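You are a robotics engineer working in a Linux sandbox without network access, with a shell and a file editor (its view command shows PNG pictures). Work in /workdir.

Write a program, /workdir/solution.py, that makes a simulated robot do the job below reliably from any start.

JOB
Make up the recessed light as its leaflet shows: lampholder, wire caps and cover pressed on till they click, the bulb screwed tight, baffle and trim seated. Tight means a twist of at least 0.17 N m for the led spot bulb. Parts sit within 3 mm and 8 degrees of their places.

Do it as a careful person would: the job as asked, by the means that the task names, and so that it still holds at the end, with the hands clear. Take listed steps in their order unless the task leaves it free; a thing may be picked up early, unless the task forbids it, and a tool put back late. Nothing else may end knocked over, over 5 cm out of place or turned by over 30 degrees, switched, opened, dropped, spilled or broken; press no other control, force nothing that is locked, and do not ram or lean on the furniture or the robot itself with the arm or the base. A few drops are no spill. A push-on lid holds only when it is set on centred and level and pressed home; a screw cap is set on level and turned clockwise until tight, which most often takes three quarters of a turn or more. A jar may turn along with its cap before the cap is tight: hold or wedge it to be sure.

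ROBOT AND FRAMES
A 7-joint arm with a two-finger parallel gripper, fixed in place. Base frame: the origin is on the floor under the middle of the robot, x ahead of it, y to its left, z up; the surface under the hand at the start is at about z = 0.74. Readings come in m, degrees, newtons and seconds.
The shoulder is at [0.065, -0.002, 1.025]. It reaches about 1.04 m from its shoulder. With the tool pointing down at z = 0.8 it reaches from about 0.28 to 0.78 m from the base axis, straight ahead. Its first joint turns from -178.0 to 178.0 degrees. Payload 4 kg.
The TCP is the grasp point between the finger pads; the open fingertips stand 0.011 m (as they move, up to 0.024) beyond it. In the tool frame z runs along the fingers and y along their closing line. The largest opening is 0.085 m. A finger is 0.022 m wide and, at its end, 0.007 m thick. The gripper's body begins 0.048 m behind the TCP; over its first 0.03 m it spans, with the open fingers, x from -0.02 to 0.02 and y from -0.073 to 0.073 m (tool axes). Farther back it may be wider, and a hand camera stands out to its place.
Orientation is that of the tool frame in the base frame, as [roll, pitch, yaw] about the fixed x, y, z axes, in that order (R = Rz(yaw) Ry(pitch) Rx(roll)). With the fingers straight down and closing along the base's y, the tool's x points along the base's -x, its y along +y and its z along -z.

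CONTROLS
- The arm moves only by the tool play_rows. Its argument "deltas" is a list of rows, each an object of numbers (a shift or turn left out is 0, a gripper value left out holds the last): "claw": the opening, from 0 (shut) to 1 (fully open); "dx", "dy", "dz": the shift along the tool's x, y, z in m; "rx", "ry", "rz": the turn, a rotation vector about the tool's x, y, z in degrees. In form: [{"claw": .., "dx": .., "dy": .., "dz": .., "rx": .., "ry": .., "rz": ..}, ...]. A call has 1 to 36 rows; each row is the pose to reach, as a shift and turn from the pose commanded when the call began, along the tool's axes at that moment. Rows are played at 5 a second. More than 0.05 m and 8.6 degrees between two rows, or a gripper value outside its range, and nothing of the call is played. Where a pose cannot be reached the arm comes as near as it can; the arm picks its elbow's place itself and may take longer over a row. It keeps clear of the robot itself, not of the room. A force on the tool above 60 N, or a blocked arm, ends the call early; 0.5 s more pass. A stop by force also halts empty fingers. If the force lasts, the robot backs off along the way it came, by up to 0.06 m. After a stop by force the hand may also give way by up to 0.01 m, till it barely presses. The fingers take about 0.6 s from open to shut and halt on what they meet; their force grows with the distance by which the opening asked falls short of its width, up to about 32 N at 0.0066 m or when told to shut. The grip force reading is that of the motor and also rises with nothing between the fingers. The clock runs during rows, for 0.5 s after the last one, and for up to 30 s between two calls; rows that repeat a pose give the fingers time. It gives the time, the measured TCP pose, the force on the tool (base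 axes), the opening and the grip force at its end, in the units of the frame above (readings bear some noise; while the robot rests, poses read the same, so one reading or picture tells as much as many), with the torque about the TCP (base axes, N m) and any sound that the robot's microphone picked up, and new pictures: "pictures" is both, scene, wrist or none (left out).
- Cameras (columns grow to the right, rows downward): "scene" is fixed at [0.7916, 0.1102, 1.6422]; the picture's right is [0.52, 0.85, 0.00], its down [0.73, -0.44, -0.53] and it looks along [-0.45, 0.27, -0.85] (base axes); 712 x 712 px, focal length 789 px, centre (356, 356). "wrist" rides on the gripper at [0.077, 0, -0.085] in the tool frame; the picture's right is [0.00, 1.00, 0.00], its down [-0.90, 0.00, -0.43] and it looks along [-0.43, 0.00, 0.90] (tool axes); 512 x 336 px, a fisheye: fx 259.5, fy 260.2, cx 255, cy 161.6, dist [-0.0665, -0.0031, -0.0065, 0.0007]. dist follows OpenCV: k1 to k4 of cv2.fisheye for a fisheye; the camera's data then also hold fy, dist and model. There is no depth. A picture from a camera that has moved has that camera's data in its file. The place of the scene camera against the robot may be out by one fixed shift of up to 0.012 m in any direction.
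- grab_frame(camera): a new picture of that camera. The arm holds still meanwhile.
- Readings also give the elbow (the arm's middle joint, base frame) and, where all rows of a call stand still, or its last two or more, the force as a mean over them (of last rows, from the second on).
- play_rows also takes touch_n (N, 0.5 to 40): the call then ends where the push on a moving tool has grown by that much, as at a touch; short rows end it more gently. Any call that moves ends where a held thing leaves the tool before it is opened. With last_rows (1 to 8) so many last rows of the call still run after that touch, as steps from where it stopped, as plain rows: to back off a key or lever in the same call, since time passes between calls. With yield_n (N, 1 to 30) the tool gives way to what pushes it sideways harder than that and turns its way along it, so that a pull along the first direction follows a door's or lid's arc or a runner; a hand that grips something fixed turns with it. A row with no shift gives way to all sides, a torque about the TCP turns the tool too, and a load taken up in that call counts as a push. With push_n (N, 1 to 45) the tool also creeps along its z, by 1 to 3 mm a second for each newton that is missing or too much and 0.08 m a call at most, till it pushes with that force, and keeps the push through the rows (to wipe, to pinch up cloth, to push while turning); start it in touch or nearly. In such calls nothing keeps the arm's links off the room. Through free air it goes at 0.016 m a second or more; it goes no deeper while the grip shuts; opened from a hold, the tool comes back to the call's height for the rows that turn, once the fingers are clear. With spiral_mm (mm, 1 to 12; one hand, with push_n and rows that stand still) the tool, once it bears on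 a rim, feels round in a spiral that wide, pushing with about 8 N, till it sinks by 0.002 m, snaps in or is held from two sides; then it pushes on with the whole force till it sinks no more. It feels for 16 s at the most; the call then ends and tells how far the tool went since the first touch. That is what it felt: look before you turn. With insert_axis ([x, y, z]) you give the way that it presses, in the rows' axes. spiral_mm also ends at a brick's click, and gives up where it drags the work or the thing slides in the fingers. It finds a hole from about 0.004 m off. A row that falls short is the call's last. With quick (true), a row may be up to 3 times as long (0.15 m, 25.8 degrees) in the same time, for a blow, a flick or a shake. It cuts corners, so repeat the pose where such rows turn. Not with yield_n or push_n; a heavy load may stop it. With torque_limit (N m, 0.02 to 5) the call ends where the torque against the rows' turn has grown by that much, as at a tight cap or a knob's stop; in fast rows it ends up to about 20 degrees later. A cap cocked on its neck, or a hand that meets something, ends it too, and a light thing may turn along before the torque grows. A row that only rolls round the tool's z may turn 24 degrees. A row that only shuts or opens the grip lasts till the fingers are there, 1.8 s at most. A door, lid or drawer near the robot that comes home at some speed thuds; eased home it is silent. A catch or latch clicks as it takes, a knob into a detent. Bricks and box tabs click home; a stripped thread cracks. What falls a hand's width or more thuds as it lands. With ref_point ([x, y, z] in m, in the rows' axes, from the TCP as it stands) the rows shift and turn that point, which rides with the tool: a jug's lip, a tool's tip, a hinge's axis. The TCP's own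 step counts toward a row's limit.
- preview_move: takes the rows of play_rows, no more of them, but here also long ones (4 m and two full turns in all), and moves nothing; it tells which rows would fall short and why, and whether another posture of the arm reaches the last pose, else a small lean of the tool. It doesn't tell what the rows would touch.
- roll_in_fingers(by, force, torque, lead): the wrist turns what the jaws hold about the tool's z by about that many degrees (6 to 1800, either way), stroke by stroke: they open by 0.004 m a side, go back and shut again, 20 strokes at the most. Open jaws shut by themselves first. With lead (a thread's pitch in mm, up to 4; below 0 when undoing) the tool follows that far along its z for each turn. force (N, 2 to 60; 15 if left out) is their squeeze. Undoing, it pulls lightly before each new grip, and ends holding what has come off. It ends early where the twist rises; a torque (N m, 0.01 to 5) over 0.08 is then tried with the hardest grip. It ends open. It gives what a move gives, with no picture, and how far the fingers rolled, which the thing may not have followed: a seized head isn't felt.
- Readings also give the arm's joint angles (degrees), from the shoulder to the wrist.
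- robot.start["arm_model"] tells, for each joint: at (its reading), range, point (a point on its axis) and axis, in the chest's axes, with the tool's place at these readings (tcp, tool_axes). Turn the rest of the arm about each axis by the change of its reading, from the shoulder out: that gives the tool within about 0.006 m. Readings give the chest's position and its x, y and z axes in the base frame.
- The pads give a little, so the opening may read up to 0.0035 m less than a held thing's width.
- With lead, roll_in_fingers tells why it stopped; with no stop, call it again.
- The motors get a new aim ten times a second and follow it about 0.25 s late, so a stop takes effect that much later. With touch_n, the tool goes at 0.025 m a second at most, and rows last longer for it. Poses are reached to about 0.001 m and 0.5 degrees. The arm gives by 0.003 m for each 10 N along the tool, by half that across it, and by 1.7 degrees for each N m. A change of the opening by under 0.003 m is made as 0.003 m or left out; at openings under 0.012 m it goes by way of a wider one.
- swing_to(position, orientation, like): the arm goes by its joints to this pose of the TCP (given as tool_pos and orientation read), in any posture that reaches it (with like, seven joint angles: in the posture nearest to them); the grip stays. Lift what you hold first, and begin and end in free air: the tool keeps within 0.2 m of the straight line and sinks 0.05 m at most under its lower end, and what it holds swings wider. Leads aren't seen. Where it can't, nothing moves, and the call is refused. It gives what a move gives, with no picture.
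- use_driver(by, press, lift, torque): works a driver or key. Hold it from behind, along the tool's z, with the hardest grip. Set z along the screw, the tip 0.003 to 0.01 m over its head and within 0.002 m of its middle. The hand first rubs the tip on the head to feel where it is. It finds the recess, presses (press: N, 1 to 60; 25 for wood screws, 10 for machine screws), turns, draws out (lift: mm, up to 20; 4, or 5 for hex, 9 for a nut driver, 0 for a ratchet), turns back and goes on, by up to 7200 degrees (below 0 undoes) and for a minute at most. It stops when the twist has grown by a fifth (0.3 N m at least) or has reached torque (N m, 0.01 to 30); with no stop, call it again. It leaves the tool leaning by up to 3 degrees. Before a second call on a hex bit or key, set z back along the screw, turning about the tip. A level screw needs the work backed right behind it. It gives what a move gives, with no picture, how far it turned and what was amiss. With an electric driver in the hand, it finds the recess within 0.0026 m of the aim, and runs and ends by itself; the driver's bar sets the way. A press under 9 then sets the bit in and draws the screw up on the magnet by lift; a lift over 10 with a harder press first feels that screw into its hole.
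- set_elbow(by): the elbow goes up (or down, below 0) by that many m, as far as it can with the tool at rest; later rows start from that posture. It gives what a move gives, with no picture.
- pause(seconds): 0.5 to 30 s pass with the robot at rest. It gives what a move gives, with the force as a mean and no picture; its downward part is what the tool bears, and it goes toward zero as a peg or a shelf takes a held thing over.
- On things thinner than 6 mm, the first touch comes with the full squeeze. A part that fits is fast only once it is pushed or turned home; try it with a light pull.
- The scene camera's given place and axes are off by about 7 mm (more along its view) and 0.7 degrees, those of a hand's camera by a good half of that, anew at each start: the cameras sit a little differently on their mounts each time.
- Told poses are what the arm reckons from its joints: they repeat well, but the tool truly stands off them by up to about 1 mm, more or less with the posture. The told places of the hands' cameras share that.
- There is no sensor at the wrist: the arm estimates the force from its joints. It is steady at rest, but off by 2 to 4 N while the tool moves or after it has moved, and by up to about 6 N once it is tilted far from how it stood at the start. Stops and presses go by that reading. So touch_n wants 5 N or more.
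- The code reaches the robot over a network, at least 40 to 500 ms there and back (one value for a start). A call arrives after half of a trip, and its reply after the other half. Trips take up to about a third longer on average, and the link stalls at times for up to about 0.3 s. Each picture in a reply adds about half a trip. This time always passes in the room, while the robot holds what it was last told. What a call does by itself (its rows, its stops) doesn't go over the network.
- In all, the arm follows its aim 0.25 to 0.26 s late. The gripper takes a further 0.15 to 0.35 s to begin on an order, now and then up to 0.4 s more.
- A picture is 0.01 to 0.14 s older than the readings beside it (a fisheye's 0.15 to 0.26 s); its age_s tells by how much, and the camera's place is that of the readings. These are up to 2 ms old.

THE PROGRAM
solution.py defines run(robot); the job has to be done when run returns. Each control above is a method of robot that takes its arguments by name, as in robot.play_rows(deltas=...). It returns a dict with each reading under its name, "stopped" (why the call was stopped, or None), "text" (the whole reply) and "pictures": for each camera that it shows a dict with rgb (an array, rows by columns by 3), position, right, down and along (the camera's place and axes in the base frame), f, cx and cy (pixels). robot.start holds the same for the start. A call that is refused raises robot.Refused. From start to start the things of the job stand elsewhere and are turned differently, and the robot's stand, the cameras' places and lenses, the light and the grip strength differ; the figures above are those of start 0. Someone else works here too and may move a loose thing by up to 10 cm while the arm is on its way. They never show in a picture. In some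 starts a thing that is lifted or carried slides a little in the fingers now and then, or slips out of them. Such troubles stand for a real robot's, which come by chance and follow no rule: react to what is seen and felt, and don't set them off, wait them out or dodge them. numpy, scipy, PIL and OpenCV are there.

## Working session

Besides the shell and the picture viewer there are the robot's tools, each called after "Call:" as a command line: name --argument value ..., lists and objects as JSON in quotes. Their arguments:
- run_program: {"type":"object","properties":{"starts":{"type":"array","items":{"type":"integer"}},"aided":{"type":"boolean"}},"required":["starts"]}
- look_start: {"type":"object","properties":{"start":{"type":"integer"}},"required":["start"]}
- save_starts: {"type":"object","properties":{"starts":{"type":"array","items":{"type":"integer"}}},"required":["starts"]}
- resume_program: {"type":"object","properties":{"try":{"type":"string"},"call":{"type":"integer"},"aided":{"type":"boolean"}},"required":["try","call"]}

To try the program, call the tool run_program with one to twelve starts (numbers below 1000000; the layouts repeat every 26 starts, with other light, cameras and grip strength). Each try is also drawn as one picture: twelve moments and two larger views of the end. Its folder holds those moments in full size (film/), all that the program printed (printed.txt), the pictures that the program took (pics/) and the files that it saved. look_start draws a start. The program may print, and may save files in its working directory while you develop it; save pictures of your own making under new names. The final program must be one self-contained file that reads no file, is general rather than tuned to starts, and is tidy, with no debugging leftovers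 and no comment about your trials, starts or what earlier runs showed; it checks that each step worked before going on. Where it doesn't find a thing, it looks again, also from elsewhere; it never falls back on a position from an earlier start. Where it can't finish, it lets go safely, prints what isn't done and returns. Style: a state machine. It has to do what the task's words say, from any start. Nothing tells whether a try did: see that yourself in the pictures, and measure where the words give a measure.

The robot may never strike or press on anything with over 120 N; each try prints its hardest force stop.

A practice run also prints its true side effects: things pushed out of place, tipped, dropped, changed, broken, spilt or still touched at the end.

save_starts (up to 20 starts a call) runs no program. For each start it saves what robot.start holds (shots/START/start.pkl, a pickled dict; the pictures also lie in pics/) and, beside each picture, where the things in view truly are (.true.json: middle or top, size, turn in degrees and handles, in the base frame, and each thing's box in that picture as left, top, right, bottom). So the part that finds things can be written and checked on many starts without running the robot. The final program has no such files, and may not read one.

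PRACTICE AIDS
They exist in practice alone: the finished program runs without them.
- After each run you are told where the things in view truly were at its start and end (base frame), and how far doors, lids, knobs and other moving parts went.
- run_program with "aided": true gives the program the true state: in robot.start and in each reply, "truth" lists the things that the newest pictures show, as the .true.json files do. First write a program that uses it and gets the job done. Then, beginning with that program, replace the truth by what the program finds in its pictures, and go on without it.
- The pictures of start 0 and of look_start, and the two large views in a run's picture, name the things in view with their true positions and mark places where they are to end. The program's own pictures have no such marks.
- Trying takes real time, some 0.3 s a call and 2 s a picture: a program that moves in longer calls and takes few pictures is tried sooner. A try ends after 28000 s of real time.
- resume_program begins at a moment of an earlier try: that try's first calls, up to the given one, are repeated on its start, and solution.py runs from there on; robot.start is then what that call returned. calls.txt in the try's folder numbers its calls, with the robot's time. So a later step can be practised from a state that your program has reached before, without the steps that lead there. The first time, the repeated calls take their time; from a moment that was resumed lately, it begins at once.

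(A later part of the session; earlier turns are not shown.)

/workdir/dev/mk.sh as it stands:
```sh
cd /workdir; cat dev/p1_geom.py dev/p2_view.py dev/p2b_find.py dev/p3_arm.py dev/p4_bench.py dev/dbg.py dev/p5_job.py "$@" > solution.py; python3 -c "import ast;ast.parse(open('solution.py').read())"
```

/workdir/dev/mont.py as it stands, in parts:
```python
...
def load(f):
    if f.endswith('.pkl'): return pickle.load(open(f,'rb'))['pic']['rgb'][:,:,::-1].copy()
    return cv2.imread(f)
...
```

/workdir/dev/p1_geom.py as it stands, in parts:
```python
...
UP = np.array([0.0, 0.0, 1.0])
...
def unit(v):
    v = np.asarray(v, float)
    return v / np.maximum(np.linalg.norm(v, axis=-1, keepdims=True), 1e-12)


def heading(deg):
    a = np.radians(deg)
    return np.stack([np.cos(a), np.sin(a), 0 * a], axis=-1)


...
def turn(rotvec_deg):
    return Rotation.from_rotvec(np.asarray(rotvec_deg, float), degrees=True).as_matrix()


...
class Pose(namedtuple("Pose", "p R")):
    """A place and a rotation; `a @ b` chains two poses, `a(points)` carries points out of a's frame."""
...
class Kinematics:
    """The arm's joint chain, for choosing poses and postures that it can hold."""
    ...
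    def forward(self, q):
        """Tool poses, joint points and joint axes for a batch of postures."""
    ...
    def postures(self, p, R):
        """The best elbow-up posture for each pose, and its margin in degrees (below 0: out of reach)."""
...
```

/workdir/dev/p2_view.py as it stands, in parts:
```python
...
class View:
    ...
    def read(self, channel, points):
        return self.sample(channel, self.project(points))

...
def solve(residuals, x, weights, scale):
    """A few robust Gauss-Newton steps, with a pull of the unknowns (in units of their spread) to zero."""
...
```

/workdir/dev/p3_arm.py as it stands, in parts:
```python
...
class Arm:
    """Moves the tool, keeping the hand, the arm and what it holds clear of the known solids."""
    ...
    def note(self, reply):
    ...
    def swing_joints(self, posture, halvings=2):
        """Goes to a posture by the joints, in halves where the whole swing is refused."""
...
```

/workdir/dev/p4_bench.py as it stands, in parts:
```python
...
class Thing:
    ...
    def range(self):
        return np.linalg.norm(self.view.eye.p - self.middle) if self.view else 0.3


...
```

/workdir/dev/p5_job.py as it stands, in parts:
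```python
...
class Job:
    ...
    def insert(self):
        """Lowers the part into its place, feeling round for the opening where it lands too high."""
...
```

```bash
cd /workdir; grep -n "92 N" -B26 runs/028_start40/log.txt | head -34 | cut -c1-260
```

```text
75-t: 103.8 | p: [0.2677 0.3528 0.8759] | o: [179.9 30.3 60.0] | force: [-2.8 -0.5 0.7] | torque: [-0.07 -0.3 -0.02] | width: 0.0853 | q: [59.5 46.1 -0.1 77.3 0.3 86.9 0.4]
76-## pic v014_bulb_measure.pkl
77-## measured 0.8812 1.0000 sense  true-est [-0.5 -1.3 -1. ] tilt 74/74.0 dyaw 180
78-==== bulb plan
79-## move True 34.5849 15.2198 tool [0.2674 0.3543 0.7773] [-0.2832 -0.0841 -0.9554] w 0.0500 0.0080 0.0050 to [0.3037 0.502  0.789 ] [0. 0. 1.]
80-==== bulb pick
81-t: 105.2 | p: [0.2677 0.3527 0.8901] | o: [179.9 30.3 60.0] | force: [-1.5 0.0 -0.5] | torque: [-0.06 -0.07 -0.21] | width: 0.0853 | q: [59.5 45.0 -0.1 76.6 0.4 88.6 0.3]
82-t: 113.7 | p: [0.2674 0.3543 0.8995] | o: [165.4 -8.8 -104.8] | force: [-1.2 -1.2 -0.1] | torque: [0.22 -0.08 -0.24] | width: 0.0853 | q: [52.7 32.3 1.2 93.6 -11.3 68.3 -152.1]
83-t: 115.3 | p: [0.2671 0.3541 0.8225] | o: [165.3 -9.5 -104.8] | force: [-1.9 -1.0 1.3] | torque: [0.3 -0.33 -0.14] | width: 0.0853 | q: [52.9 39.7 1.2 97.5 -12.5 57.9 -149.8]
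84-## pic v015_bulb_pick.pkl
85-## pre q 0.9844 [-0.2004 -0.3     0.    ] true-est [-0.7 -0.8 -1. ] tilt 74/74.0 dyaw -180
86-t: 116.5 | p: [0.2672 0.354 0.8227] | o: [165.4 -9.4 -104.8] | force: [-1.9 -1.1 1.3] | torque: [0.31 -0.31 -0.15] | width: 0.0659 | q: [52.9 39.7 1.2 97.5 -12.4 57.9 -149.8]
87-t: 119.3 | p: [0.2676 0.3537 0.7768] | o: [165.3 -9.5 -104.8] | force: [-1.1 -0.8 1.8] | torque: [0.13 -0.27 -0.01] | width: 0.0659 | q: [52.7 44.6 1.1 98.8 -13.4 51.9 -148.2]
88-t: 120.5 | p: [0.2677 0.3537 0.7769] | o: [165.3 -9.5 -105.3] | force: [-0.7 -0.6 1.1] | torque: [0.07 -0.13 -0.01] | width: 0.0497 | q: [52.7 44.5 1.2 98.9 -13.6 51.8 -148.4]
89-## pic v016_bulb_pick.pkl
90-## grip q 0.7794 moved [ 0.0215 -0.0643  1.046 ] 0.1337 true-est [-0.8 -1.1 -1.1] tilt 74/74.3 dyaw 179
91-==== bulb carry
92-## way 30 0.1012
93-t: 135.3 | p: [0.3024 0.493 0.8945] | o: [-179.7 64.1 -89.9] | force: [1.0 -2.2 1.7] | torque: [-0.21 0.1 0.25] | width: 0.0497 | q: [-0.4 67.0 -65.5 129.0 0.8 -29.0 -111.3]
94-## pic v017_bulb_carry.pkl
95-## grip q 0.6765 moved [1.4288 0.1584 0.9184] 1.5563 true-est [ 0.5  0.6 -1.9] tilt 0/0.2 dyaw -15
96-## swung q 0.6765 0.7778
97-## slid 1.7 mm 1.6 deg true-est [ 0.7  1.2 -1. ] tilt 0/1.5 dyaw -15
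98-## way None 0
99-t: 137.1 | p: [0.3024 0.4927 0.9354] | o: [-179.7 64.0 -89.8] | force: [1.6 -1.3 0.7] | torque: [-0.11 -0.04 0.21] | width: 0.0497 | q: [-2.2 60.5 -69.3 128.4 -3.5 -24.4 -113.4]
100-## refused [  40.7031   35.412     0.      130.2528 -124.504    56.7527  -12.9553]
101:t: 139.6 | p: [0.2744 0.4465 0.8353] | o: [177.3 53.2 -82.4] | force: [-1.1 0.4 3.9] | torque: [-0.11 0.01 0.17] | width: 0.0429 | q: [-3.1 67.4 -63.4 127.5 -19.2 -14.1 -86.4] | stops so far: 1 the hardest at 92 N | stopped: the force on the tool passed it
102:## !! FAULT a swing was stopped: the force on the tool passed its limit at 92 N (the readings are from after the stop); the commanded pose is now the measured one
103-==== bulb recover
104:t: 141.4 | p: [0.2769 0.4463 0.9378] | o: [176.4 53.5 -84.0] | force: [0.3 -1.5 1.5] | torque: [-0.02 -0.15 0.15] | width: 0.0432 | q: [-7.4 49.3 -69.3 125.1 -28.6 0.0 -92.2] | stops so far: 1 the hardest at 92 N
105-==== bulb examine
106:t: 143.1 | p: [0.2768 0.4463 0.9378] | o: [176.4 53.5 -84.1] | force: [0.2 -1.5 1.5] | torque: [-0.02 -0.15 0.15] | width: 0.0853 | q: [-7.5 49.4 -69.3 125.1 -28.6 -0.1 -92.2] | stops so far: 1 the hardest at 92 N
107:t: 144.2 | p: [0.2776 0.446 0.943] | o: [176.4 53.5 -84.0] | force: [0.4 -1.7 1.0] | torque: [0.01 -0.02 0.08] | width: 0.0853 | q: [-7.8 48.4 -69.5 124.7 -29.0 1.0 -92.4] | stops so far: 1 the hardest at 92 N
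108:t: 149.2 | p: [0.2628 0.5084 0.9282] | o: [179.9 -12.0 -80.1] | force: [0.8 -1.2 1.1] | torque: [0.16 0.0 -0.26] | width: 0.0853 | q: [71.8 45.7 1.2 60.5 4.8 84.4 -152.0] | stops so far: 1 the hardest at 92 N
```

View /workdir/runs/028_start39/film.png

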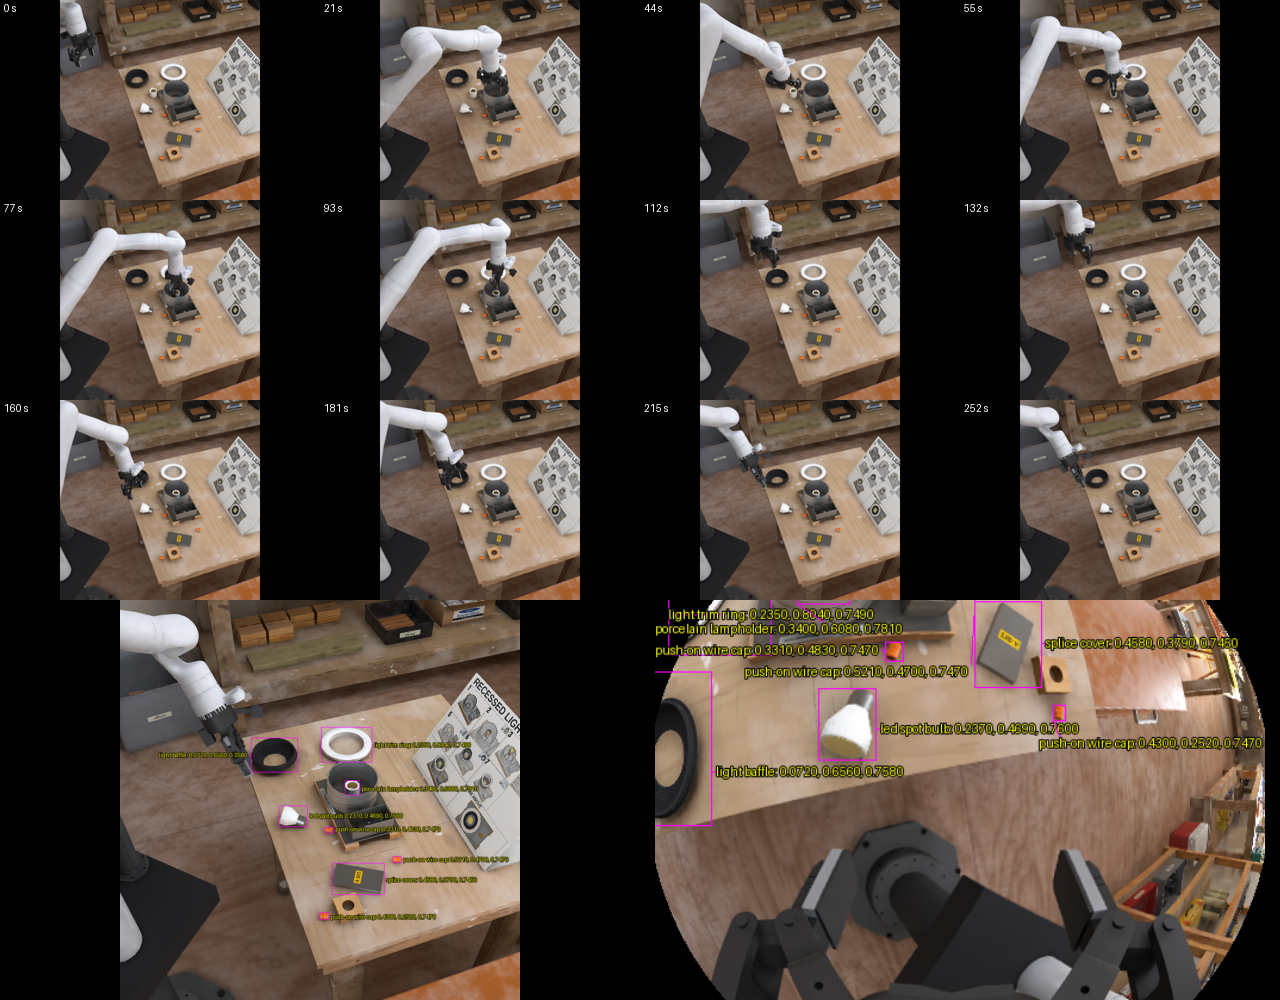

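```bash
cd /workdir; python3 - <<'E'
import pickle,glob,numpy as np
np.set_printoptions(precision=3,suppress=True)
for k in sorted(int(p.split('/')[1]) for p in glob.glob('shots/*/start.pkl'))[:26]:
    s=pickle.load(open(f'shots/{k}/start.pkl','rb'))
    print(k, np.array(s['pictures']['scene']['position']), np.array(s['tool_pos']), np.array(s['joint angles']).round(0), np.array(s['chest position']))
print(s['text'][:1500]); print(s.keys()); print(s['arm_model'])
E
grep -l "robot's body" runs/*/log.txt; grep -h "## refused" runs/02[4-8]*/log.txt | awk '{$1="";$2="";print}' | tr -d '[]' | awk '{printf "%d %d %d %d %d %d %d\n",$1,$2,$3,$4,$5,$6,$7}' | sort -n | uniq -c | head -40
```

```text
0 [0.792 0.11  1.642] [0.226 0.377 1.016] [ 65.  16.  -2.  93.   0.  71. 113.] [ 0.    -0.     1.025]
1 [ 0.852 -0.618  1.648] [0.455 0.069 1.07 ] [-26.  19. -50.  87.  14.  81. 156.] [-0.    -0.     1.025]
2 [-0.342  0.494  1.534] [0.459 0.292 1.051] [ 30.  26. -10.  72.   4.  82. 140.] [-0.    -0.     1.025]
3 [0.121 0.199 1.736] [0.436 0.133 1.068] [-22.  22. -60.  87.  19.  82. 142.] [-0.    -0.     1.025]
4 [ 0.519 -0.316  1.558] [0.27  0.372 1.035] [ 60.  17.  -0.  88.   0.  75. 120.] [ 0.    -0.     1.025]
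5 [ 0.589 -0.623  1.695] [0.442 0.316 1.05 ] [ 36.  26.  -6.  72.   3.  82. 138.] [0.    0.    1.025]
6 [0.157 0.277 1.83 ] [0.459 0.027 1.036] [-40.  25. -64.  91.  23.  78. 153.] [ 0.    -0.     1.025]
7 [0.167 0.698 1.602] [0.42  0.187 1.115] [  4.  15. -31.  79.   8.  88. 145.] [-0.     0.     1.025]
8 [ 0.564 -0.28   1.419] [0.356 0.29  1.05 ] [ 40.  15.  -6.  88.   2.  77. 134.] [-0.     0.     1.025]
9 [ 0.561 -0.222  1.506] [0.121 0.356 1.08 ] [ 80.   7.  -1.  93.   0.  80. 100.] [0.    0.    1.025]
10 [ 0.568 -0.324  1.941] [0.242 0.391 1.045] [ 65.  17.   0.  86.  -0.  77. 115.] [ 0.    -0.     1.025]
11 [ 0.434 -0.244  1.603] [0.383 0.259 1.125] [ 37.  14.  -2.  76.   0.  90. 141.] [-0.    -0.     1.025]
12 [ 0.874 -0.603  1.583] [ 0.463 -0.007  1.104] [-49.  32. -84.  80.  32.  95. 149.] [-0.    -0.     1.025]
13 [ 0.471 -0.499  1.602] [0.241 0.392 1.071] [ 64.  17.  -1.  82.   0.  81. 115.] [ 0.    -0.     1.025]
14 [ 0.396 -0.318  1.465] [0.009 0.459 1.02 ] [96. 22. -1. 83.  0. 75. 83.] [-0.     0.     1.025]
15 [0.319 0.486 1.585] [ 0.204 -0.371  1.071] [ -69.   12.    0.   88.    0.   80. -111.] [-0.     0.     1.025]
16 [ 0.682 -0.277  1.565] [0.062 0.371 1.11 ] [90.  8. -0. 86.  0. 86. 90.] [-0.     0.     1.025]
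17 [ 0.556 -0.348  1.438] [0.363 0.282 1.031] [ 37.  16.  -8.  91.   2.  73. 135.] [ 0.    -0.     1.025]
18 [-0.862  0.753  2.087] [0.452 0.088 1.105] [-32.  24. -69.  80.  23.  90. 145.] [0.    0.    1.025]
19 [ 0.633 -0.34   1.547] [0.493 0.156 1.028] [-11.  30. -50.  81.  23.  79. 140.] [0.    0.    1.025]
20 [ 0.467 -0.201  1.496] [-0.028  0.376  1.054] [ 87.  12. -19.  92.   4.  76.  73.] [-0.     0.     1.025]
21 [ 0.468 -0.016  1.584] [0.098 0.363 1.113] [83.  7. -2. 86.  0. 86. 96.] [-0.    -0.     1.025]
22 [0.228 0.048 1.748] [0.279 0.365 1.094] [ 59.  16.   0.  79.  -0.  85. 121.] [-0.    -0.     1.025]
23 [-0.005 -0.387  1.423] [0.448 0.307 1.04 ] [ 35.  26.  -5.  74.   2.  80. 140.] [-0.     0.     1.025]
24 [ 0.794 -0.606  1.355] [0.272 0.321 1.017] [ 56.  12.  -1.  98.   0.  70. 123.] [ 0.    -0.     1.025]
25 [-0.246  0.628  1.539] [0.507 0.098 1.054] [-24.  33. -64.  78.  30.  86. 142.] [ 0.    -0.     1.025]
t: 0.0
tool_pos: [0.5066, 0.0983, 1.0535]
orientation: [180.0, 0.0, 179.9]
force: [0.0, 0.0, 0.0]
torque: [0.0, 0.0, 0.0]
grip_width: 0.0852
grip_force: 0.0
joint angles: [-23.8, 33.1, -63.8, 78.2, 29.5, 86.2, 142.0]
elbow: [0.262, -0.0989, 1.3801]
chest position: [0.0, -0.0001, 1.0247]
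chest axes: [[1.0, -0.0002, 0.0], [0.0002, 1.0, 0.0], [0.0, 0.0, 1.0]]
dict_keys(['stopped', 'text', 't', 'tool_pos', 'orientation', 'force', 'torque', 'grip_width', 'grip_force', 'joint angles', 'elbow', 'chest position', 'chest axes', 'pictures', 'arm_model'])
{'at': [-23.76, 33.12, -63.77, 78.24, 29.46, 86.24, 142.04], 'range': [[-175.0, 175.0], [-126.0, 126.0], [-175.0, 175.0], [2.0, 145.0], [-175.0, 175.0], [-117.0, 117.0], [-175.0, 175.0]], 'point': [[0.06, 0.0, -0.1284], [0.0578, -0.0049, 0.0], [0.1605, -0.0571, 0.1762], [0.2624, -0.0989, 0.3555], [0.4233, 0.0334, 0.345], [0.5066, 0.0985, 0.338], [0.5065, 0.0985, 0.1705]], 'axis': [[0.0, 0.0, 1.0], [0.4029, 0.9153, 0.0], [-0.5001, 0.2201, -0.8376], [-0.5096, 0.7072, 0.4901], [-0.7874, -0.6129, 0.0658], [-0.6143, 0.7891, -0.0007], [-0.0003, 0.0006, 1.0]], 'slides': [False, False, False, False, False, False, False], 'tcp': [0.5066, 0.0984, 0.0285], 'tool_axes': [[-1.0, 0.001, -0.0003], [0.001, 1.0, -0.0006], [0.0003, -0.0006, -1.0]]}
runs/009_start20/log.txt
runs/028_start34/log.txt
runs/028_start39/log.txt
      1 -64 31 0 120 150 -79 -16
      1 13 41 0 83 -51 63 -65
      1 32 31 10 104 -90 39 33
      1 37 65 0 40 39 97 -120
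      2 37 9 0 138 -146 8 152
      1 40 35 0 130 -124 56 -12
      1 49 54 29 77 51 38 -18
      1 97 22 1 103 32 64 -96
      2 97 25 0 98 33 72 -73
      1 97 25 0 98 34 67 -109
      1 97 25 0 98 34 68 -109
      3 97 25 0 99 34 67 -109
      1 97 28 -1 96 39 69 -120
      1 98 25 0 98 34 67 -109
      2 99 30 0 104 39 60 -118
      2 100 28 0 97 42 69 -121
      2 100 28 2 109 38 56 -106
      2 100 30 0 105 39 60 -118
      2 100 30 0 105 40 60 -118
      4 100 30 1 105 39 60 -117
      2 100 30 1 105 39 60 -118
      6 100 32 0 99 44 64 -126
      1 101 26 15 95 18 64 -94
      1 101 30 15 99 18 58 -96
      1 102 30 17 99 17 58 -95
      1 103 23 1 107 43 64 -110
      1 103 25 0 104 43 67 -119
      2 103 26 0 104 43 67 -119
      3 103 26 0 104 44 67 -119
      1 106 26 10 102 33 64 -109
      3 106 29 0 107 49 67 -109
      1 106 29 0 108 49 67 -109
      1 106 30 10 105 34 59 -113
      1 107 31 11 105 33 59 -112
      8 115 27 0 115 63 65 -138
     21 115 32 0 117 66 62 -146
```

```bash
cd /workdir; cat > dev/y1.py <<'E'

def run(robot):
    arm = Arm(robot)
    arm.note(robot.play_rows(deltas=[{"dz":-0.02}]))
    for side, tgt in ((0, (0.0,0.25,1.3)), (20, (-0.05,0.2,1.2))):
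        best=None
        for r in (0.45,0.55,0.65):
          for z in (1.0,1.1,1.2):
            for off in (-30,-15,0,15):
              for roll in range(0,360,30):
                p=np.r_[r*heading(side+off)[:2],z]
                d=unit(np.array(tgt)-p); x=unit(np.cross(d,UP)); R=np.column_stack([x,np.cross(d,x),d])@turn([0,0,roll])@turn([0,25,0])
                P=Pose(p,R); q,m=arm.kin.postures([p],[R])
                if m[0]>10 and abs(q[0][0])<60 and (best is None or m[0]+30*r>best[0]): best=(m[0]+30*r,q[0])
        print(best)
        arm.swing_joints(best[1])
        robot.grab_frame(camera="wrist")
E
sh dev/mk.sh dev/y1.py
```

```text
(no output)
```

Call:
run_program --starts '[39]' --aided true

```text
start 39: the program crashed; ended at 1 s after 1 calls; force stops 0; side effects: none; picture: runs/029_start39/film.png
truly, at the start (base frame, m): light baffle middle [0.072, 0.656, 0.758], turned -165.0 degrees; light trim ring middle [0.235, 0.804, 0.749], turned -162.0 degrees; porcelain lampholder middle [0.213, 0.589, 0.759], turned 153.0 degrees; led spot bulb middle [0.237, 0.469, 0.76], turned 14.0 degrees; push-on wire cap middle [0.43, 0.252, 0.747], turned -159.0 degrees; push-on wire cap middle [0.521, 0.47, 0.747], turned 29.0 degrees; push-on wire cap middle [0.331, 0.483, 0.747], turned 18.0 degrees; splice cover middle [0.458, 0.379, 0.745], turned -76.0 degrees
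truly, at the end (base frame, m): light baffle middle [0.072, 0.656, 0.758], turned -165.0 degrees; light trim ring middle [0.235, 0.804, 0.749], turned -162.0 degrees; porcelain lampholder middle [0.213, 0.589, 0.759], turned 153.0 degrees; led spot bulb middle [0.237, 0.469, 0.76], turned 14.0 degrees; push-on wire cap middle [0.43, 0.252, 0.747], turned -159.0 degrees; push-on wire cap middle [0.521, 0.47, 0.747], turned 29.0 degrees; push-on wire cap middle [0.331, 0.483, 0.747], turned 18.0 degrees; splice cover middle [0.458, 0.379, 0.745], turned -76.0 degrees
None
Traceback (most recent call last):
  File "solution.py", line 1867, in run
    arm.swing_joints(best[1])
                     ~~~~^^^
TypeError: 'NoneType' object is not subscriptable
```

```bash
cd /workdir; cat > dev/y1.py <<'E'

def run(robot):
    arm = Arm(robot)
    for q in ([20,42,0,85,0,112,0],[20,42,0,85,0,112,90],[20,42,0,85,0,112,170],[-10,42,0,85,-35,112,90],[-10,42,0,85,35,112,90]):
        print(arm.swing_joints(np.array(q,float)), arm.pose.p, arm.pose.axis)
        robot.grab_frame(camera="wrist")
E
sh dev/mk.sh dev/y1.py
```

```text
(no output)
```

Call:
run_program --starts '[39]' --aided true

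```text
start 39: the program ran to its end; ended at 24 s after 10 calls; force stops 0; side effects: none; picture: runs/030_start39/film.png
truly, at the start (base frame, m): light baffle middle [0.072, 0.656, 0.758], turned -165.0 degrees; light trim ring middle [0.235, 0.804, 0.749], turned -162.0 degrees; porcelain lampholder middle [0.213, 0.589, 0.759], turned 153.0 degrees; led spot bulb middle [0.237, 0.469, 0.76], turned 14.0 degrees; push-on wire cap middle [0.43, 0.252, 0.747], turned -159.0 degrees; push-on wire cap middle [0.521, 0.47, 0.747], turned 29.0 degrees; push-on wire cap middle [0.331, 0.483, 0.747], turned 18.0 degrees; splice cover middle [0.458, 0.379, 0.745], turned -76.0 degrees
truly, at the end (base frame, m): light baffle middle [0.072, 0.656, 0.758], turned -165.0 degrees; light trim ring middle [0.235, 0.804, 0.749], turned -162.0 degrees; porcelain lampholder middle [0.213, 0.589, 0.759], turned 153.0 degrees; led spot bulb middle [0.237, 0.469, 0.76], turned 14.0 degrees; push-on wire cap middle [0.43, 0.252, 0.747], turned -159.0 degrees; push-on wire cap middle [0.521, 0.47, 0.747], turned 29.0 degrees; push-on wire cap middle [0.331, 0.483, 0.747], turned 18.0 degrees; splice cover middle [0.458, 0.379, 0.745], turned -76.0 degrees
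True [0.3103 0.0924 0.9887] [-0.80370063 -0.29012514 -0.51951199]
True [0.3106 0.0926 0.9889] [-0.80382475 -0.29766557 -0.51503494]
True [0.3106 0.0929 0.9894] [-0.80505623 -0.29361042 -0.51543902]
True [0.383  0.1107 1.0304] [-0.64985202  0.65716754 -0.38186801]
True [ 0.3261 -0.2127  1.0302] [-0.83878442 -0.39218036 -0.37767084]
```

```bash
cd /workdir; ls runs/030_start39/pics; python3 - <<'E'
from PIL import Image
import glob
fs=sorted(glob.glob('runs/030_start39/pics/*wrist.png'))[-5:]
m=Image.new('RGB',(512*3,336*2))
for i,f in enumerate(fs): m.paste(Image.open(f),(512*(i%3),336*(i//3)))
m.save('/tmp/m.png')
E
```

```text
000_scene.json
000_scene.png
000_wrist.json
000_wrist.png
003_wrist.json
003_wrist.png
006_wrist.json
006_wrist.png
008_wrist.json
008_wrist.png
011_wrist.json
011_wrist.png
013_wrist.json
013_wrist.png
```

View /tmp/m.png

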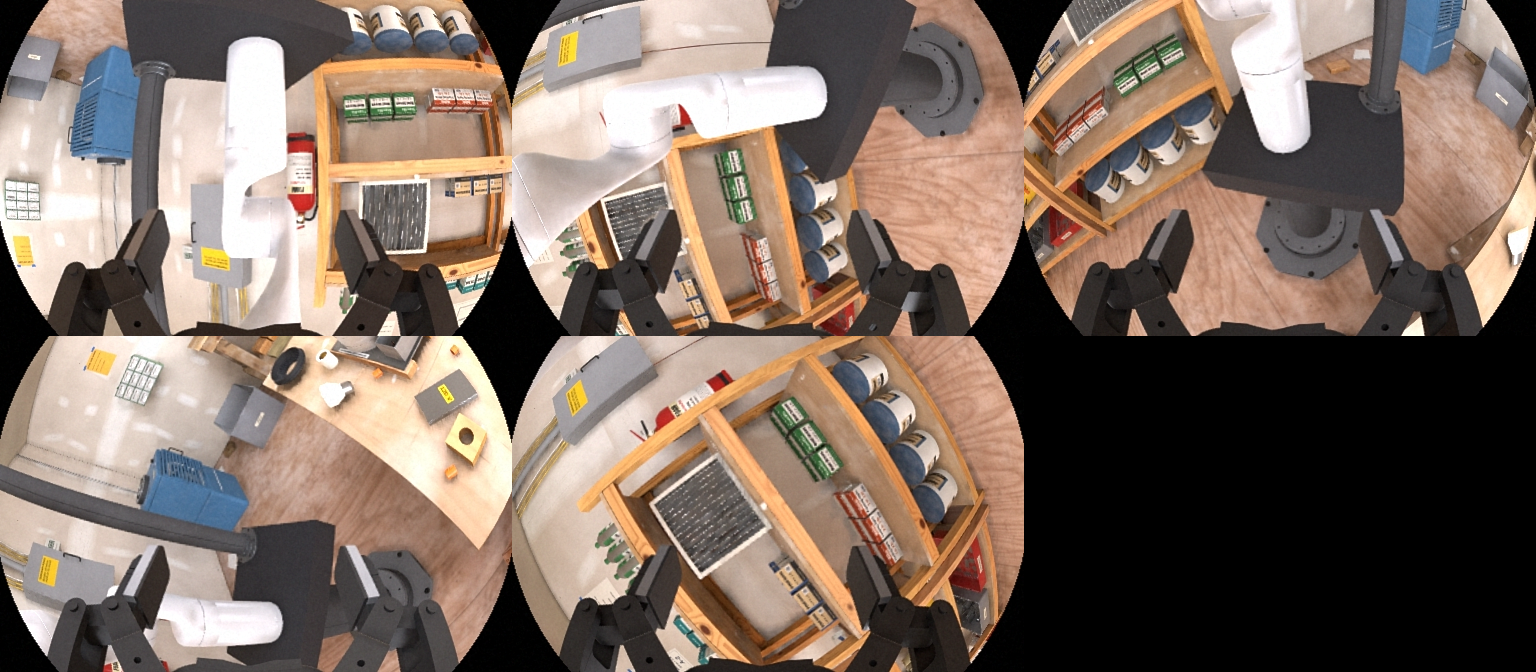

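```bash
cd /workdir; python3 - <<'E'
import json,numpy as np,cv2
def ray(n,u,v):
    j=json.load(open(f'runs/030_start39/pics/{n}_wrist.json'))
    K=np.array([[j['f'],0,j['cx']],[0,j['fy'],j['cy']],[0,0,1]])
    x=cv2.fisheye.undistortPoints(np.array([[[u,v]]],float),K,np.array(j['dist']))[0,0]
    d=x[0]*np.array(j['right'])+x[1]*np.array(j['down'])+np.array(j['along'])
    return np.array(j['position']),d/np.linalg.norm(d)
def tri(rs):
    A=sum(np.eye(3)-np.outer(d,d) for p,d in rs); b=sum((np.eye(3)-np.outer(d,d))@p for p,d in rs)
    x=np.linalg.solve(A,b); return x.round(3),[round(np.linalg.norm(np.cross(x-p,d)),3) for p,d in rs]
print(tri([ray('003',152,68),ray('008',354,100),ray('011',246,207)]))
for v in (100,150,200,260):
    print([np.round(np.degrees(np.arctan2(*ray('003',u,v)[1][[1,0]])),1) for u in (133,161)], ray('003',147,v))
E
cat > dev/y1.py <<'E'

def run(robot):
    arm = Arm(robot)
    for q in ([10,55,0,75,0,112,0],[-10,50,0,85,-35,115,0],[-10,50,0,85,-35,115,-30],[-30,30,0,70,-100,110,0],[-30,30,0,70,-120,110,0],[0,40,0,50,-120,115,0]):
        print(arm.swing_joints(np.array(q,float)), arm.pose.p, arm.pose.axis)
        robot.grab_frame(camera="wrist")
E
sh dev/mk.sh dev/y1.py
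```

```text
(array([-0.046,  0.171,  0.747]), [np.float64(0.004), np.float64(0.007), np.float64(0.006)])
[np.float64(171.1), np.float64(177.8)] (array([0.4161, 0.1307, 0.9665]), array([-0.94365972,  0.09125426, -0.31808645]))
[np.float64(172.3), np.float64(178.7)] (array([0.4161, 0.1307, 0.9665]), array([-0.9879038 ,  0.07736857, -0.13438819]))
[np.float64(172.6), np.float64(179.0)] (array([0.4161, 0.1307, 0.9665]), array([-0.99584495,  0.07324506,  0.05411093]))
[np.float64(171.8), np.float64(178.4)] (array([0.4161, 0.1307, 0.9665]), array([-0.95637905,  0.08154376,  0.28051689]))
```

Call:
run_program --starts '[39]' --aided true

```text
start 39: the program ran to its end; ended at 18 s after 12 calls; force stops 0; side effects: none; picture: runs/031_start39/film.png
truly, at the start (base frame, m): light baffle middle [0.072, 0.656, 0.758], turned -165.0 degrees; light trim ring middle [0.235, 0.804, 0.749], turned -162.0 degrees; porcelain lampholder middle [0.213, 0.589, 0.759], turned 153.0 degrees; led spot bulb middle [0.237, 0.469, 0.76], turned 14.0 degrees; push-on wire cap middle [0.43, 0.252, 0.747], turned -159.0 degrees; push-on wire cap middle [0.521, 0.47, 0.747], turned 29.0 degrees; push-on wire cap middle [0.331, 0.483, 0.747], turned 18.0 degrees; splice cover middle [0.458, 0.379, 0.745], turned -76.0 degrees
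truly, at the end (base frame, m): light baffle middle [0.072, 0.656, 0.758], turned -165.0 degrees; light trim ring middle [0.235, 0.804, 0.749], turned -162.0 degrees; porcelain lampholder middle [0.213, 0.589, 0.759], turned 153.0 degrees; push-on wire cap middle [0.43, 0.252, 0.747], turned -159.0 degrees
True [0.3669 0.055  0.9186] [-0.86842098 -0.1548983  -0.47101116]
True [0.3737 0.1086 1.0034] [-0.72312956  0.65243975 -0.22672895]
True [0.3733 0.109  1.0031] [-0.7192213   0.65633207 -0.22792308]
True [0.5712 0.0367 1.4036] [0.19488907 0.95652213 0.2169877 ]
True [ 0.5677 -0.0016  1.4967] [0.18466927 0.8333468  0.52098979]
True [0.5135 0.2436 1.4871] [-0.4205549   0.78588614  0.45333933]
```

```bash
cd /workdir; python3 - <<'E'
from PIL import Image
import glob
fs=sorted(glob.glob('runs/031_start39/pics/*wrist.png'))[-6:]; print(fs)
m=Image.new('RGB',(512*3,336*2))
for i,f in enumerate(fs): m.paste(Image.open(f),(512*(i%3),336*(i//3)))
m.save('/tmp/m.png')
E
```

```text
['runs/031_start39/pics/003_wrist.png', 'runs/031_start39/pics/005_wrist.png', 'runs/031_start39/pics/007_wrist.png', 'runs/031_start39/pics/010_wrist.png', 'runs/031_start39/pics/012_wrist.png', 'runs/031_start39/pics/014_wrist.png']
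```

View /tmp/m.png

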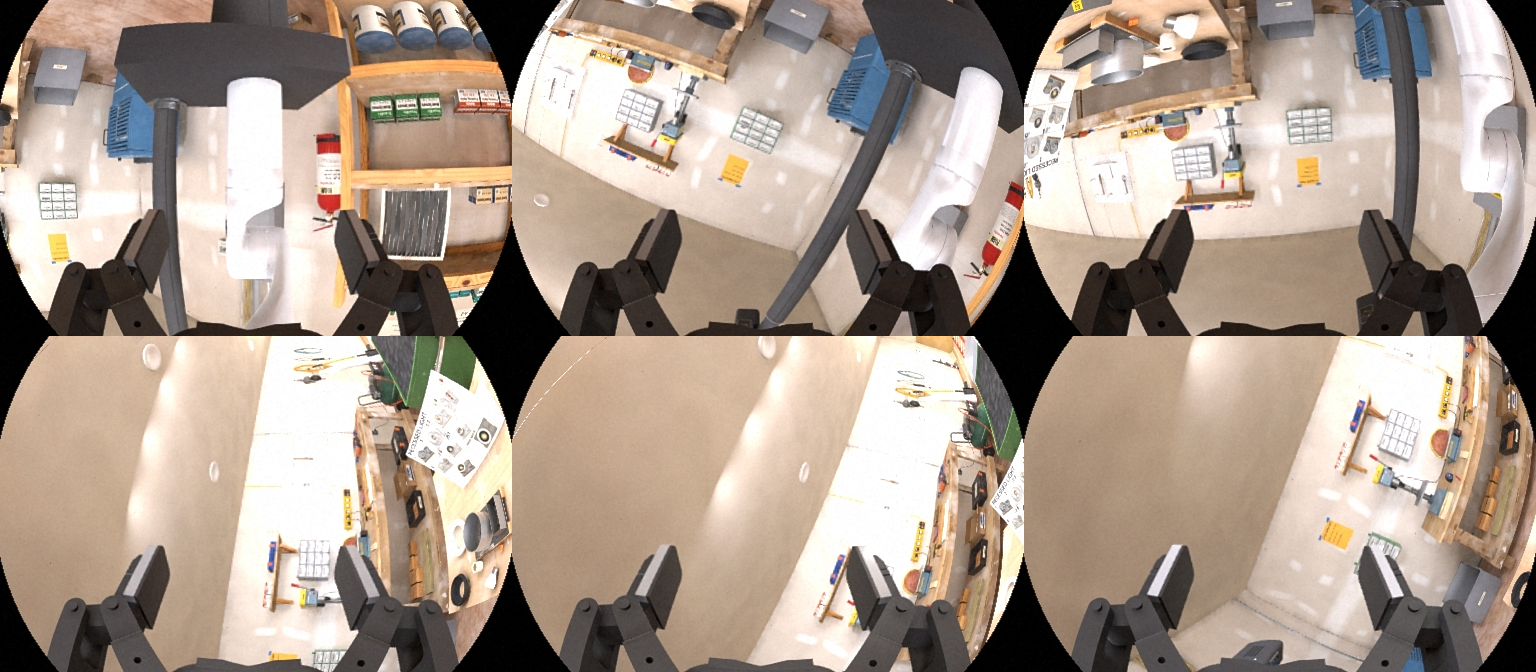

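```bash
cd /workdir; cat > /tmp/t.py <<'E'
import json,numpy as np,cv2,pickle,sys,glob,re
sys.path.insert(0,'dev')
np.set_printoptions(precision=3,suppress=True,linewidth=200)
def ray(n,u,v):
    j=json.load(open(f'runs/031_start39/pics/{n}_wrist.json'))
    K=np.array([[j['f'],0,j['cx']],[0,j['fy'],j['cy']],[0,0,1]])
    x=cv2.fisheye.undistortPoints(np.array([[[u,v]]],float),K,np.array(j['dist']))[0,0]
    d=x[0]*np.array(j['right'])+x[1]*np.array(j['down'])+np.array(j['along'])
    return np.array(j['position']),d/np.linalg.norm(d)
def tri(rs):
    A=sum(np.eye(3)-np.outer(d,d) for p,d in rs); b=sum((np.eye(3)-np.outer(d,d))@p for p,d in rs)
    x=np.linalg.solve(A,b); return x.round(3),[round(np.linalg.norm(np.cross(x-p,d)),3) for p,d in rs]
print(tri([ray('005',235,312),ray('007',342,297),ray('014',240,306)]))
print(tri([ray('003',167,103),ray('005',391,70),ray('007',367,2)]))
exec(open('dev/p1_geom.py').read())
k=Kinematics(pickle.load(open('shots/13/start.pkl','rb')))
for q in ([91.0,14.9,0.6,84.4,-0.1,78.7,80.4],[90.8,14.4,-0.1,86.9,-3.7,79.4,83.5],[90.8,13.3,1.9,89.5,-3.4,74.1,67.4],[91,15.5,-.4,82.9,0,81,88],[92.3,3.6,8.5,100.3,-1.1,50.6,1.5],[97.4,27.8,21.3,90.8,2.4,60.7,-79.8],[96.4,25.3,-1.3,97.6,32.3,72.7,-70.6],[96,22,-1,83,0,75,83],[90,8,0,86,0,86,90],[102.8,30.35,17.3,99.2,17,58,-95],[115.7,32.3,0,117.7,66,63,-146]):
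    J=k.forward(np.array([q],float))[2][0]; print(q[:4],'elbow',J[3],'wrist',J[5])
E
python3 /tmp/t.py; grep -h "robot's body" runs/009_start20/log.txt | cut -c1-300 | head -3; python3 - <<'E'
from PIL import Image
m=Image.new('RGB',(1200,500))
for i,(n,b) in enumerate((('005',(185,270,305,336)),('007',(300,260,420,336)),('014',(180,270,300,336)))):
    im=Image.open(f'/workdir/runs/031_start39/pics/{n}_wrist.png').crop(b); m.paste(im.resize((400,int(400*im.size[1]/im.size[0]))).point(lambda v:min(255,v*2)),(400*i,0))
m.crop((0,0,1200,260)).save('/tmp/m.png')
E
```

```text
(array([-0.142,  0.275,  1.547]), [np.float64(0.003), np.float64(0.007), np.float64(0.01)])
(array([-0.043,  0.169,  0.747]), [np.float64(0.002), np.float64(0.004), np.float64(0.003)])
[91.0, 14.9, 0.6, 84.4] elbow [0.063 0.108 1.431] wrist [0.055 0.418 1.38 ]
[90.8, 14.4, -0.1, 86.9] elbow [0.064 0.105 1.432] wrist [0.052 0.413 1.371]
[90.8, 13.3, 1.9, 89.5] elbow [0.064 0.097 1.434] wrist [0.064 0.404 1.364]
[91, 15.5, -0.4, 82.9] elbow [0.063 0.112 1.43 ] wrist [0.049 0.423 1.384]
[92.3, 3.6, 8.5, 100.3] elbow [0.064 0.027 1.445] wrist [0.091 0.332 1.369]
[97.4, 27.8, 21.3, 90.8] elbow [0.04  0.197 1.396] wrist [0.114 0.468 1.254]
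[96.4, 25.3, -1.3, 97.6] elbow [0.045 0.179 1.405] wrist [0.002 0.44  1.234]
[96, 22, -1, 83] elbow [0.049 0.157 1.415] wrist [0.005 0.458 1.334]
[90, 8, 0, 86] elbow [0.065 0.058 1.441] wrist [0.059 0.372 1.419]
[102.8, 30.35, 17.3, 99.2] elbow [0.018 0.21  1.387] wrist [0.051 0.455 1.193]
[115.7, 32.3, 0, 117.7] elbow [-0.033  0.205  1.38 ] wrist [-0.107  0.343  1.108]
t: 0.8 | p: [-0.0277, 0.3754, 1.0538] | o: [-180.0, 0.0, -180.0] | force: [0.0, 0.0, -0.1] | torque: [0.01, 0.01, -0.01] | width: 0.0852 | force: 0.0 | q: [87.4, 12.0, -19.3, 92.3, 4.0, 76.4, 72.7] | out of reach, approached as far as the arm can: row 1 (row 1: the arm would meet the robot's body; s
t: 1.6 | p: [-0.0277, 0.3755, 1.0538] | o: [-180.0, 0.0, -180.0] | force: [0.0, 0.2, -0.1] | torque: [-0.03, 0.0, -0.01] | width: 0.0852 | force: 0.1 | q: [87.4, 12.0, -19.3, 92.3, 4.1, 76.4, 72.7] | out of reach, approached as far as the arm can: row 1 (row 1: the arm would meet the robot's body; s
t: 2.4 | p: [-0.0277, 0.3754, 1.0538] | o: [-180.0, 0.0, -180.0] | force: [0.2, 0.1, 0.0] | torque: [-0.02, 0.02, -0.01] | width: 0.0852 | force: 0.0 | q: [87.4, 12.0, -19.3, 92.3, 4.0, 76.4, 72.7] | out of reach, approached as far as the arm can: row 1 (row 1: the arm would meet the robot's body; s
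```

View /tmp/m.png

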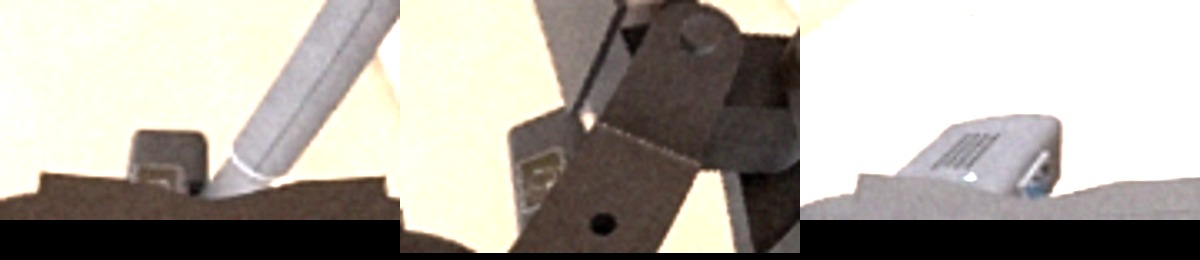

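```bash
cd /workdir; cat > dev/y1.py <<'E'

def run(robot):
    arm = Arm(robot)
    print(arm.joints, robot.start["pictures"]["scene"]["position"])
    q=arm.joints.copy(); q[1]+=15; q[3]-=10
    try: arm.swing_joints(q)
    except Fault as f: print(f)
    print(arm.reply["text"].split("joint angles")[1][:400].replace("\n"," | ").split("chest axes")[-1])
    for q in ([10,55,0,75,0,112,0],[-5,62,0,85,-20,115,0],[0,40,0,50,-100,115,-30]):
        try: arm.swing_joints(np.array(q,float))
        except Fault as f: print(f)
        robot.grab_frame(camera="wrist")
E
sh dev/mk.sh dev/y1.py
```

```text
(no output)
```

Call:
run_program --starts '[34,20,40]' --aided true

```text
start 34: the program ran to its end; ended at 16 s after 7 calls; force stops 0; side effects: none; picture: runs/032_start34/film.png
truly, at the start (base frame, m): light baffle middle [0.079, 0.568, 0.758], turned -114.0 degrees; light trim ring middle [0.215, 0.732, 0.749], turned -59.0 degrees; porcelain lampholder middle [0.543, 0.211, 0.759], turned 155.0 degrees; led spot bulb middle [0.287, 0.383, 0.76], turned -72.0 degrees; push-on wire cap middle [0.527, 0.447, 0.747], turned -155.0 degrees; push-on wire cap middle [0.351, 0.265, 0.747], turned -160.0 degrees; push-on wire cap middle [0.409, 0.258, 0.747], turned 174.0 degrees; splice cover middle [0.488, 0.337, 0.745], turned -2.0 degrees
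truly, at the end (base frame, m): light baffle middle [0.079, 0.568, 0.758], turned -114.0 degrees; light trim ring middle [0.215, 0.732, 0.749], turned -59.0 degrees; porcelain lampholder middle [0.543, 0.211, 0.759], turned 155.0 degrees; led spot bulb middle [0.287, 0.383, 0.76], turned -72.0 degrees; push-on wire cap middle [0.527, 0.447, 0.747], turned -155.0 degrees; push-on wire cap middle [0.351, 0.265, 0.747], turned -160.0 degrees; push-on wire cap middle [0.409, 0.258, 0.747], turned 174.0 degrees; splice cover middle [0.488, 0.337, 0.745], turned -2.0 degrees
[91.  15.5 -0.4 82.9  0.1 81.7 88.6] [ 0.4603 -0.2292  1.5265]
: [[1.0, 0.0, 0.0], [0.0, 1.0, 0.0], [0.0, 0.0, 1.0]]

start 20: the program ran to its end; ended at 13 s after 7 calls; force stops 0; side effects: none; picture: runs/032_start20/film.png
truly, at the start (base frame, m): light baffle middle [0.005, 0.617, 0.758], turned -53.0 degrees; light trim ring middle [0.154, 0.73, 0.749], turned 125.0 degrees; porcelain lampholder middle [0.448, 0.43, 0.759], turned -119.0 degrees; led spot bulb middle [0.488, 0.283, 0.76], turned -14.0 degrees; push-on wire cap middle [0.465, 0.197, 0.747], turned -179.0 degrees; push-on wire cap middle [0.138, 0.481, 0.747], turned -1.0 degrees; push-on wire cap middle [0.163, 0.444, 0.747], turned 174.0 degrees; splice cover middle [0.311, 0.328, 0.745], turned -91.0 degrees
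truly, at the end (base frame, m): light baffle middle [0.005, 0.617, 0.758], turned -53.0 degrees; light trim ring middle [0.154, 0.73, 0.749], turned 125.0 degrees; porcelain lampholder middle [0.448, 0.43, 0.759], turned -119.0 degrees; led spot bulb middle [0.488, 0.283, 0.76], turned -14.0 degrees; push-on wire cap middle [0.465, 0.197, 0.747], turned -179.0 degrees; push-on wire cap middle [0.138, 0.481, 0.747], turned -1.0 degrees; push-on wire cap middle [0.163, 0.444, 0.747], turned 174.0 degrees; splice cover middle [0.311, 0.328, 0.745], turned -91.0 degrees
[ 87.4  12.  -19.3  92.3   4.   76.3  72.7] [ 0.4674 -0.201   1.4965]
: [[1.0, 0.0, 0.0], [0.0, 1.0, 0.0], [0.0, 0.0, 1.0]]

start 40: the program ran to its end; ended at 14 s after 7 calls; force stops 0; side effects: none; picture: runs/032_start40/film.png
truly, at the start (base frame, m): light baffle middle [0.071, 0.52, 0.758], turned -9.0 degrees; light trim ring middle [0.202, 0.666, 0.749], turned -131.0 degrees; porcelain lampholder middle [0.186, 0.446, 0.759], turned 57.0 degrees; led spot bulb middle [0.256, 0.332, 0.76], turned -112.0 degrees; push-on wire cap middle [0.601, 0.386, 0.747], turned -4.0 degrees; push-on wire cap middle [0.468, 0.473, 0.747], turned -168.0 degrees; push-on wire cap middle [0.449, 0.124, 0.747], turned -5.0 degrees; splice cover middle [0.452, 0.33, 0.745], turned -100.0 degrees
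truly, at the end (base frame, m): light baffle middle [0.071, 0.52, 0.758], turned -9.0 degrees; light trim ring middle [0.202, 0.666, 0.749], turned -131.0 degrees; porcelain lampholder middle [0.186, 0.446, 0.759], turned 57.0 degrees; led spot bulb middle [0.256, 0.332, 0.76], turned -112.0 degrees; push-on wire cap middle [0.601, 0.386, 0.747], turned -4.0 degrees; push-on wire cap middle [0.468, 0.473, 0.747], turned -168.0 degrees; push-on wire cap middle [0.449, 0.124, 0.747], turned -5.0 degrees; splice cover middle [0.452, 0.33, 0.745], turned -100.0 degrees
[81.8  6.8 -0.7 85.   0.1 88.3 97.6] [ 0.6059 -0.4694  1.7671]
: [[1.0, 0.0, 0.0], [0.0, 1.0, 0.0], [0.0, 0.0, 1.0]]
```

```bash
cd /workdir; python3 - <<'E'
from PIL import Image
import glob
m=Image.new('RGB',(400*3,262*3))
for r,s in enumerate((34,20,40)):
  fs=sorted(glob.glob(f'runs/032_start{s}/pics/*wrist.png'))[-3:]; print(fs)
  for i,f in enumerate(fs): m.paste(Image.open(f).resize((400,262)),(400*i,262*r))
m.save('/tmp/m.png')
E
```

```text
['runs/032_start34/pics/004_wrist.png', 'runs/032_start34/pics/006_wrist.png', 'runs/032_start34/pics/009_wrist.png']
['runs/032_start20/pics/004_wrist.png', 'runs/032_start20/pics/006_wrist.png', 'runs/032_start20/pics/009_wrist.png']
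['runs/032_start40/pics/004_wrist.png', 'runs/032_start40/pics/006_wrist.png', 'runs/032_start40/pics/009_wrist.png']
```

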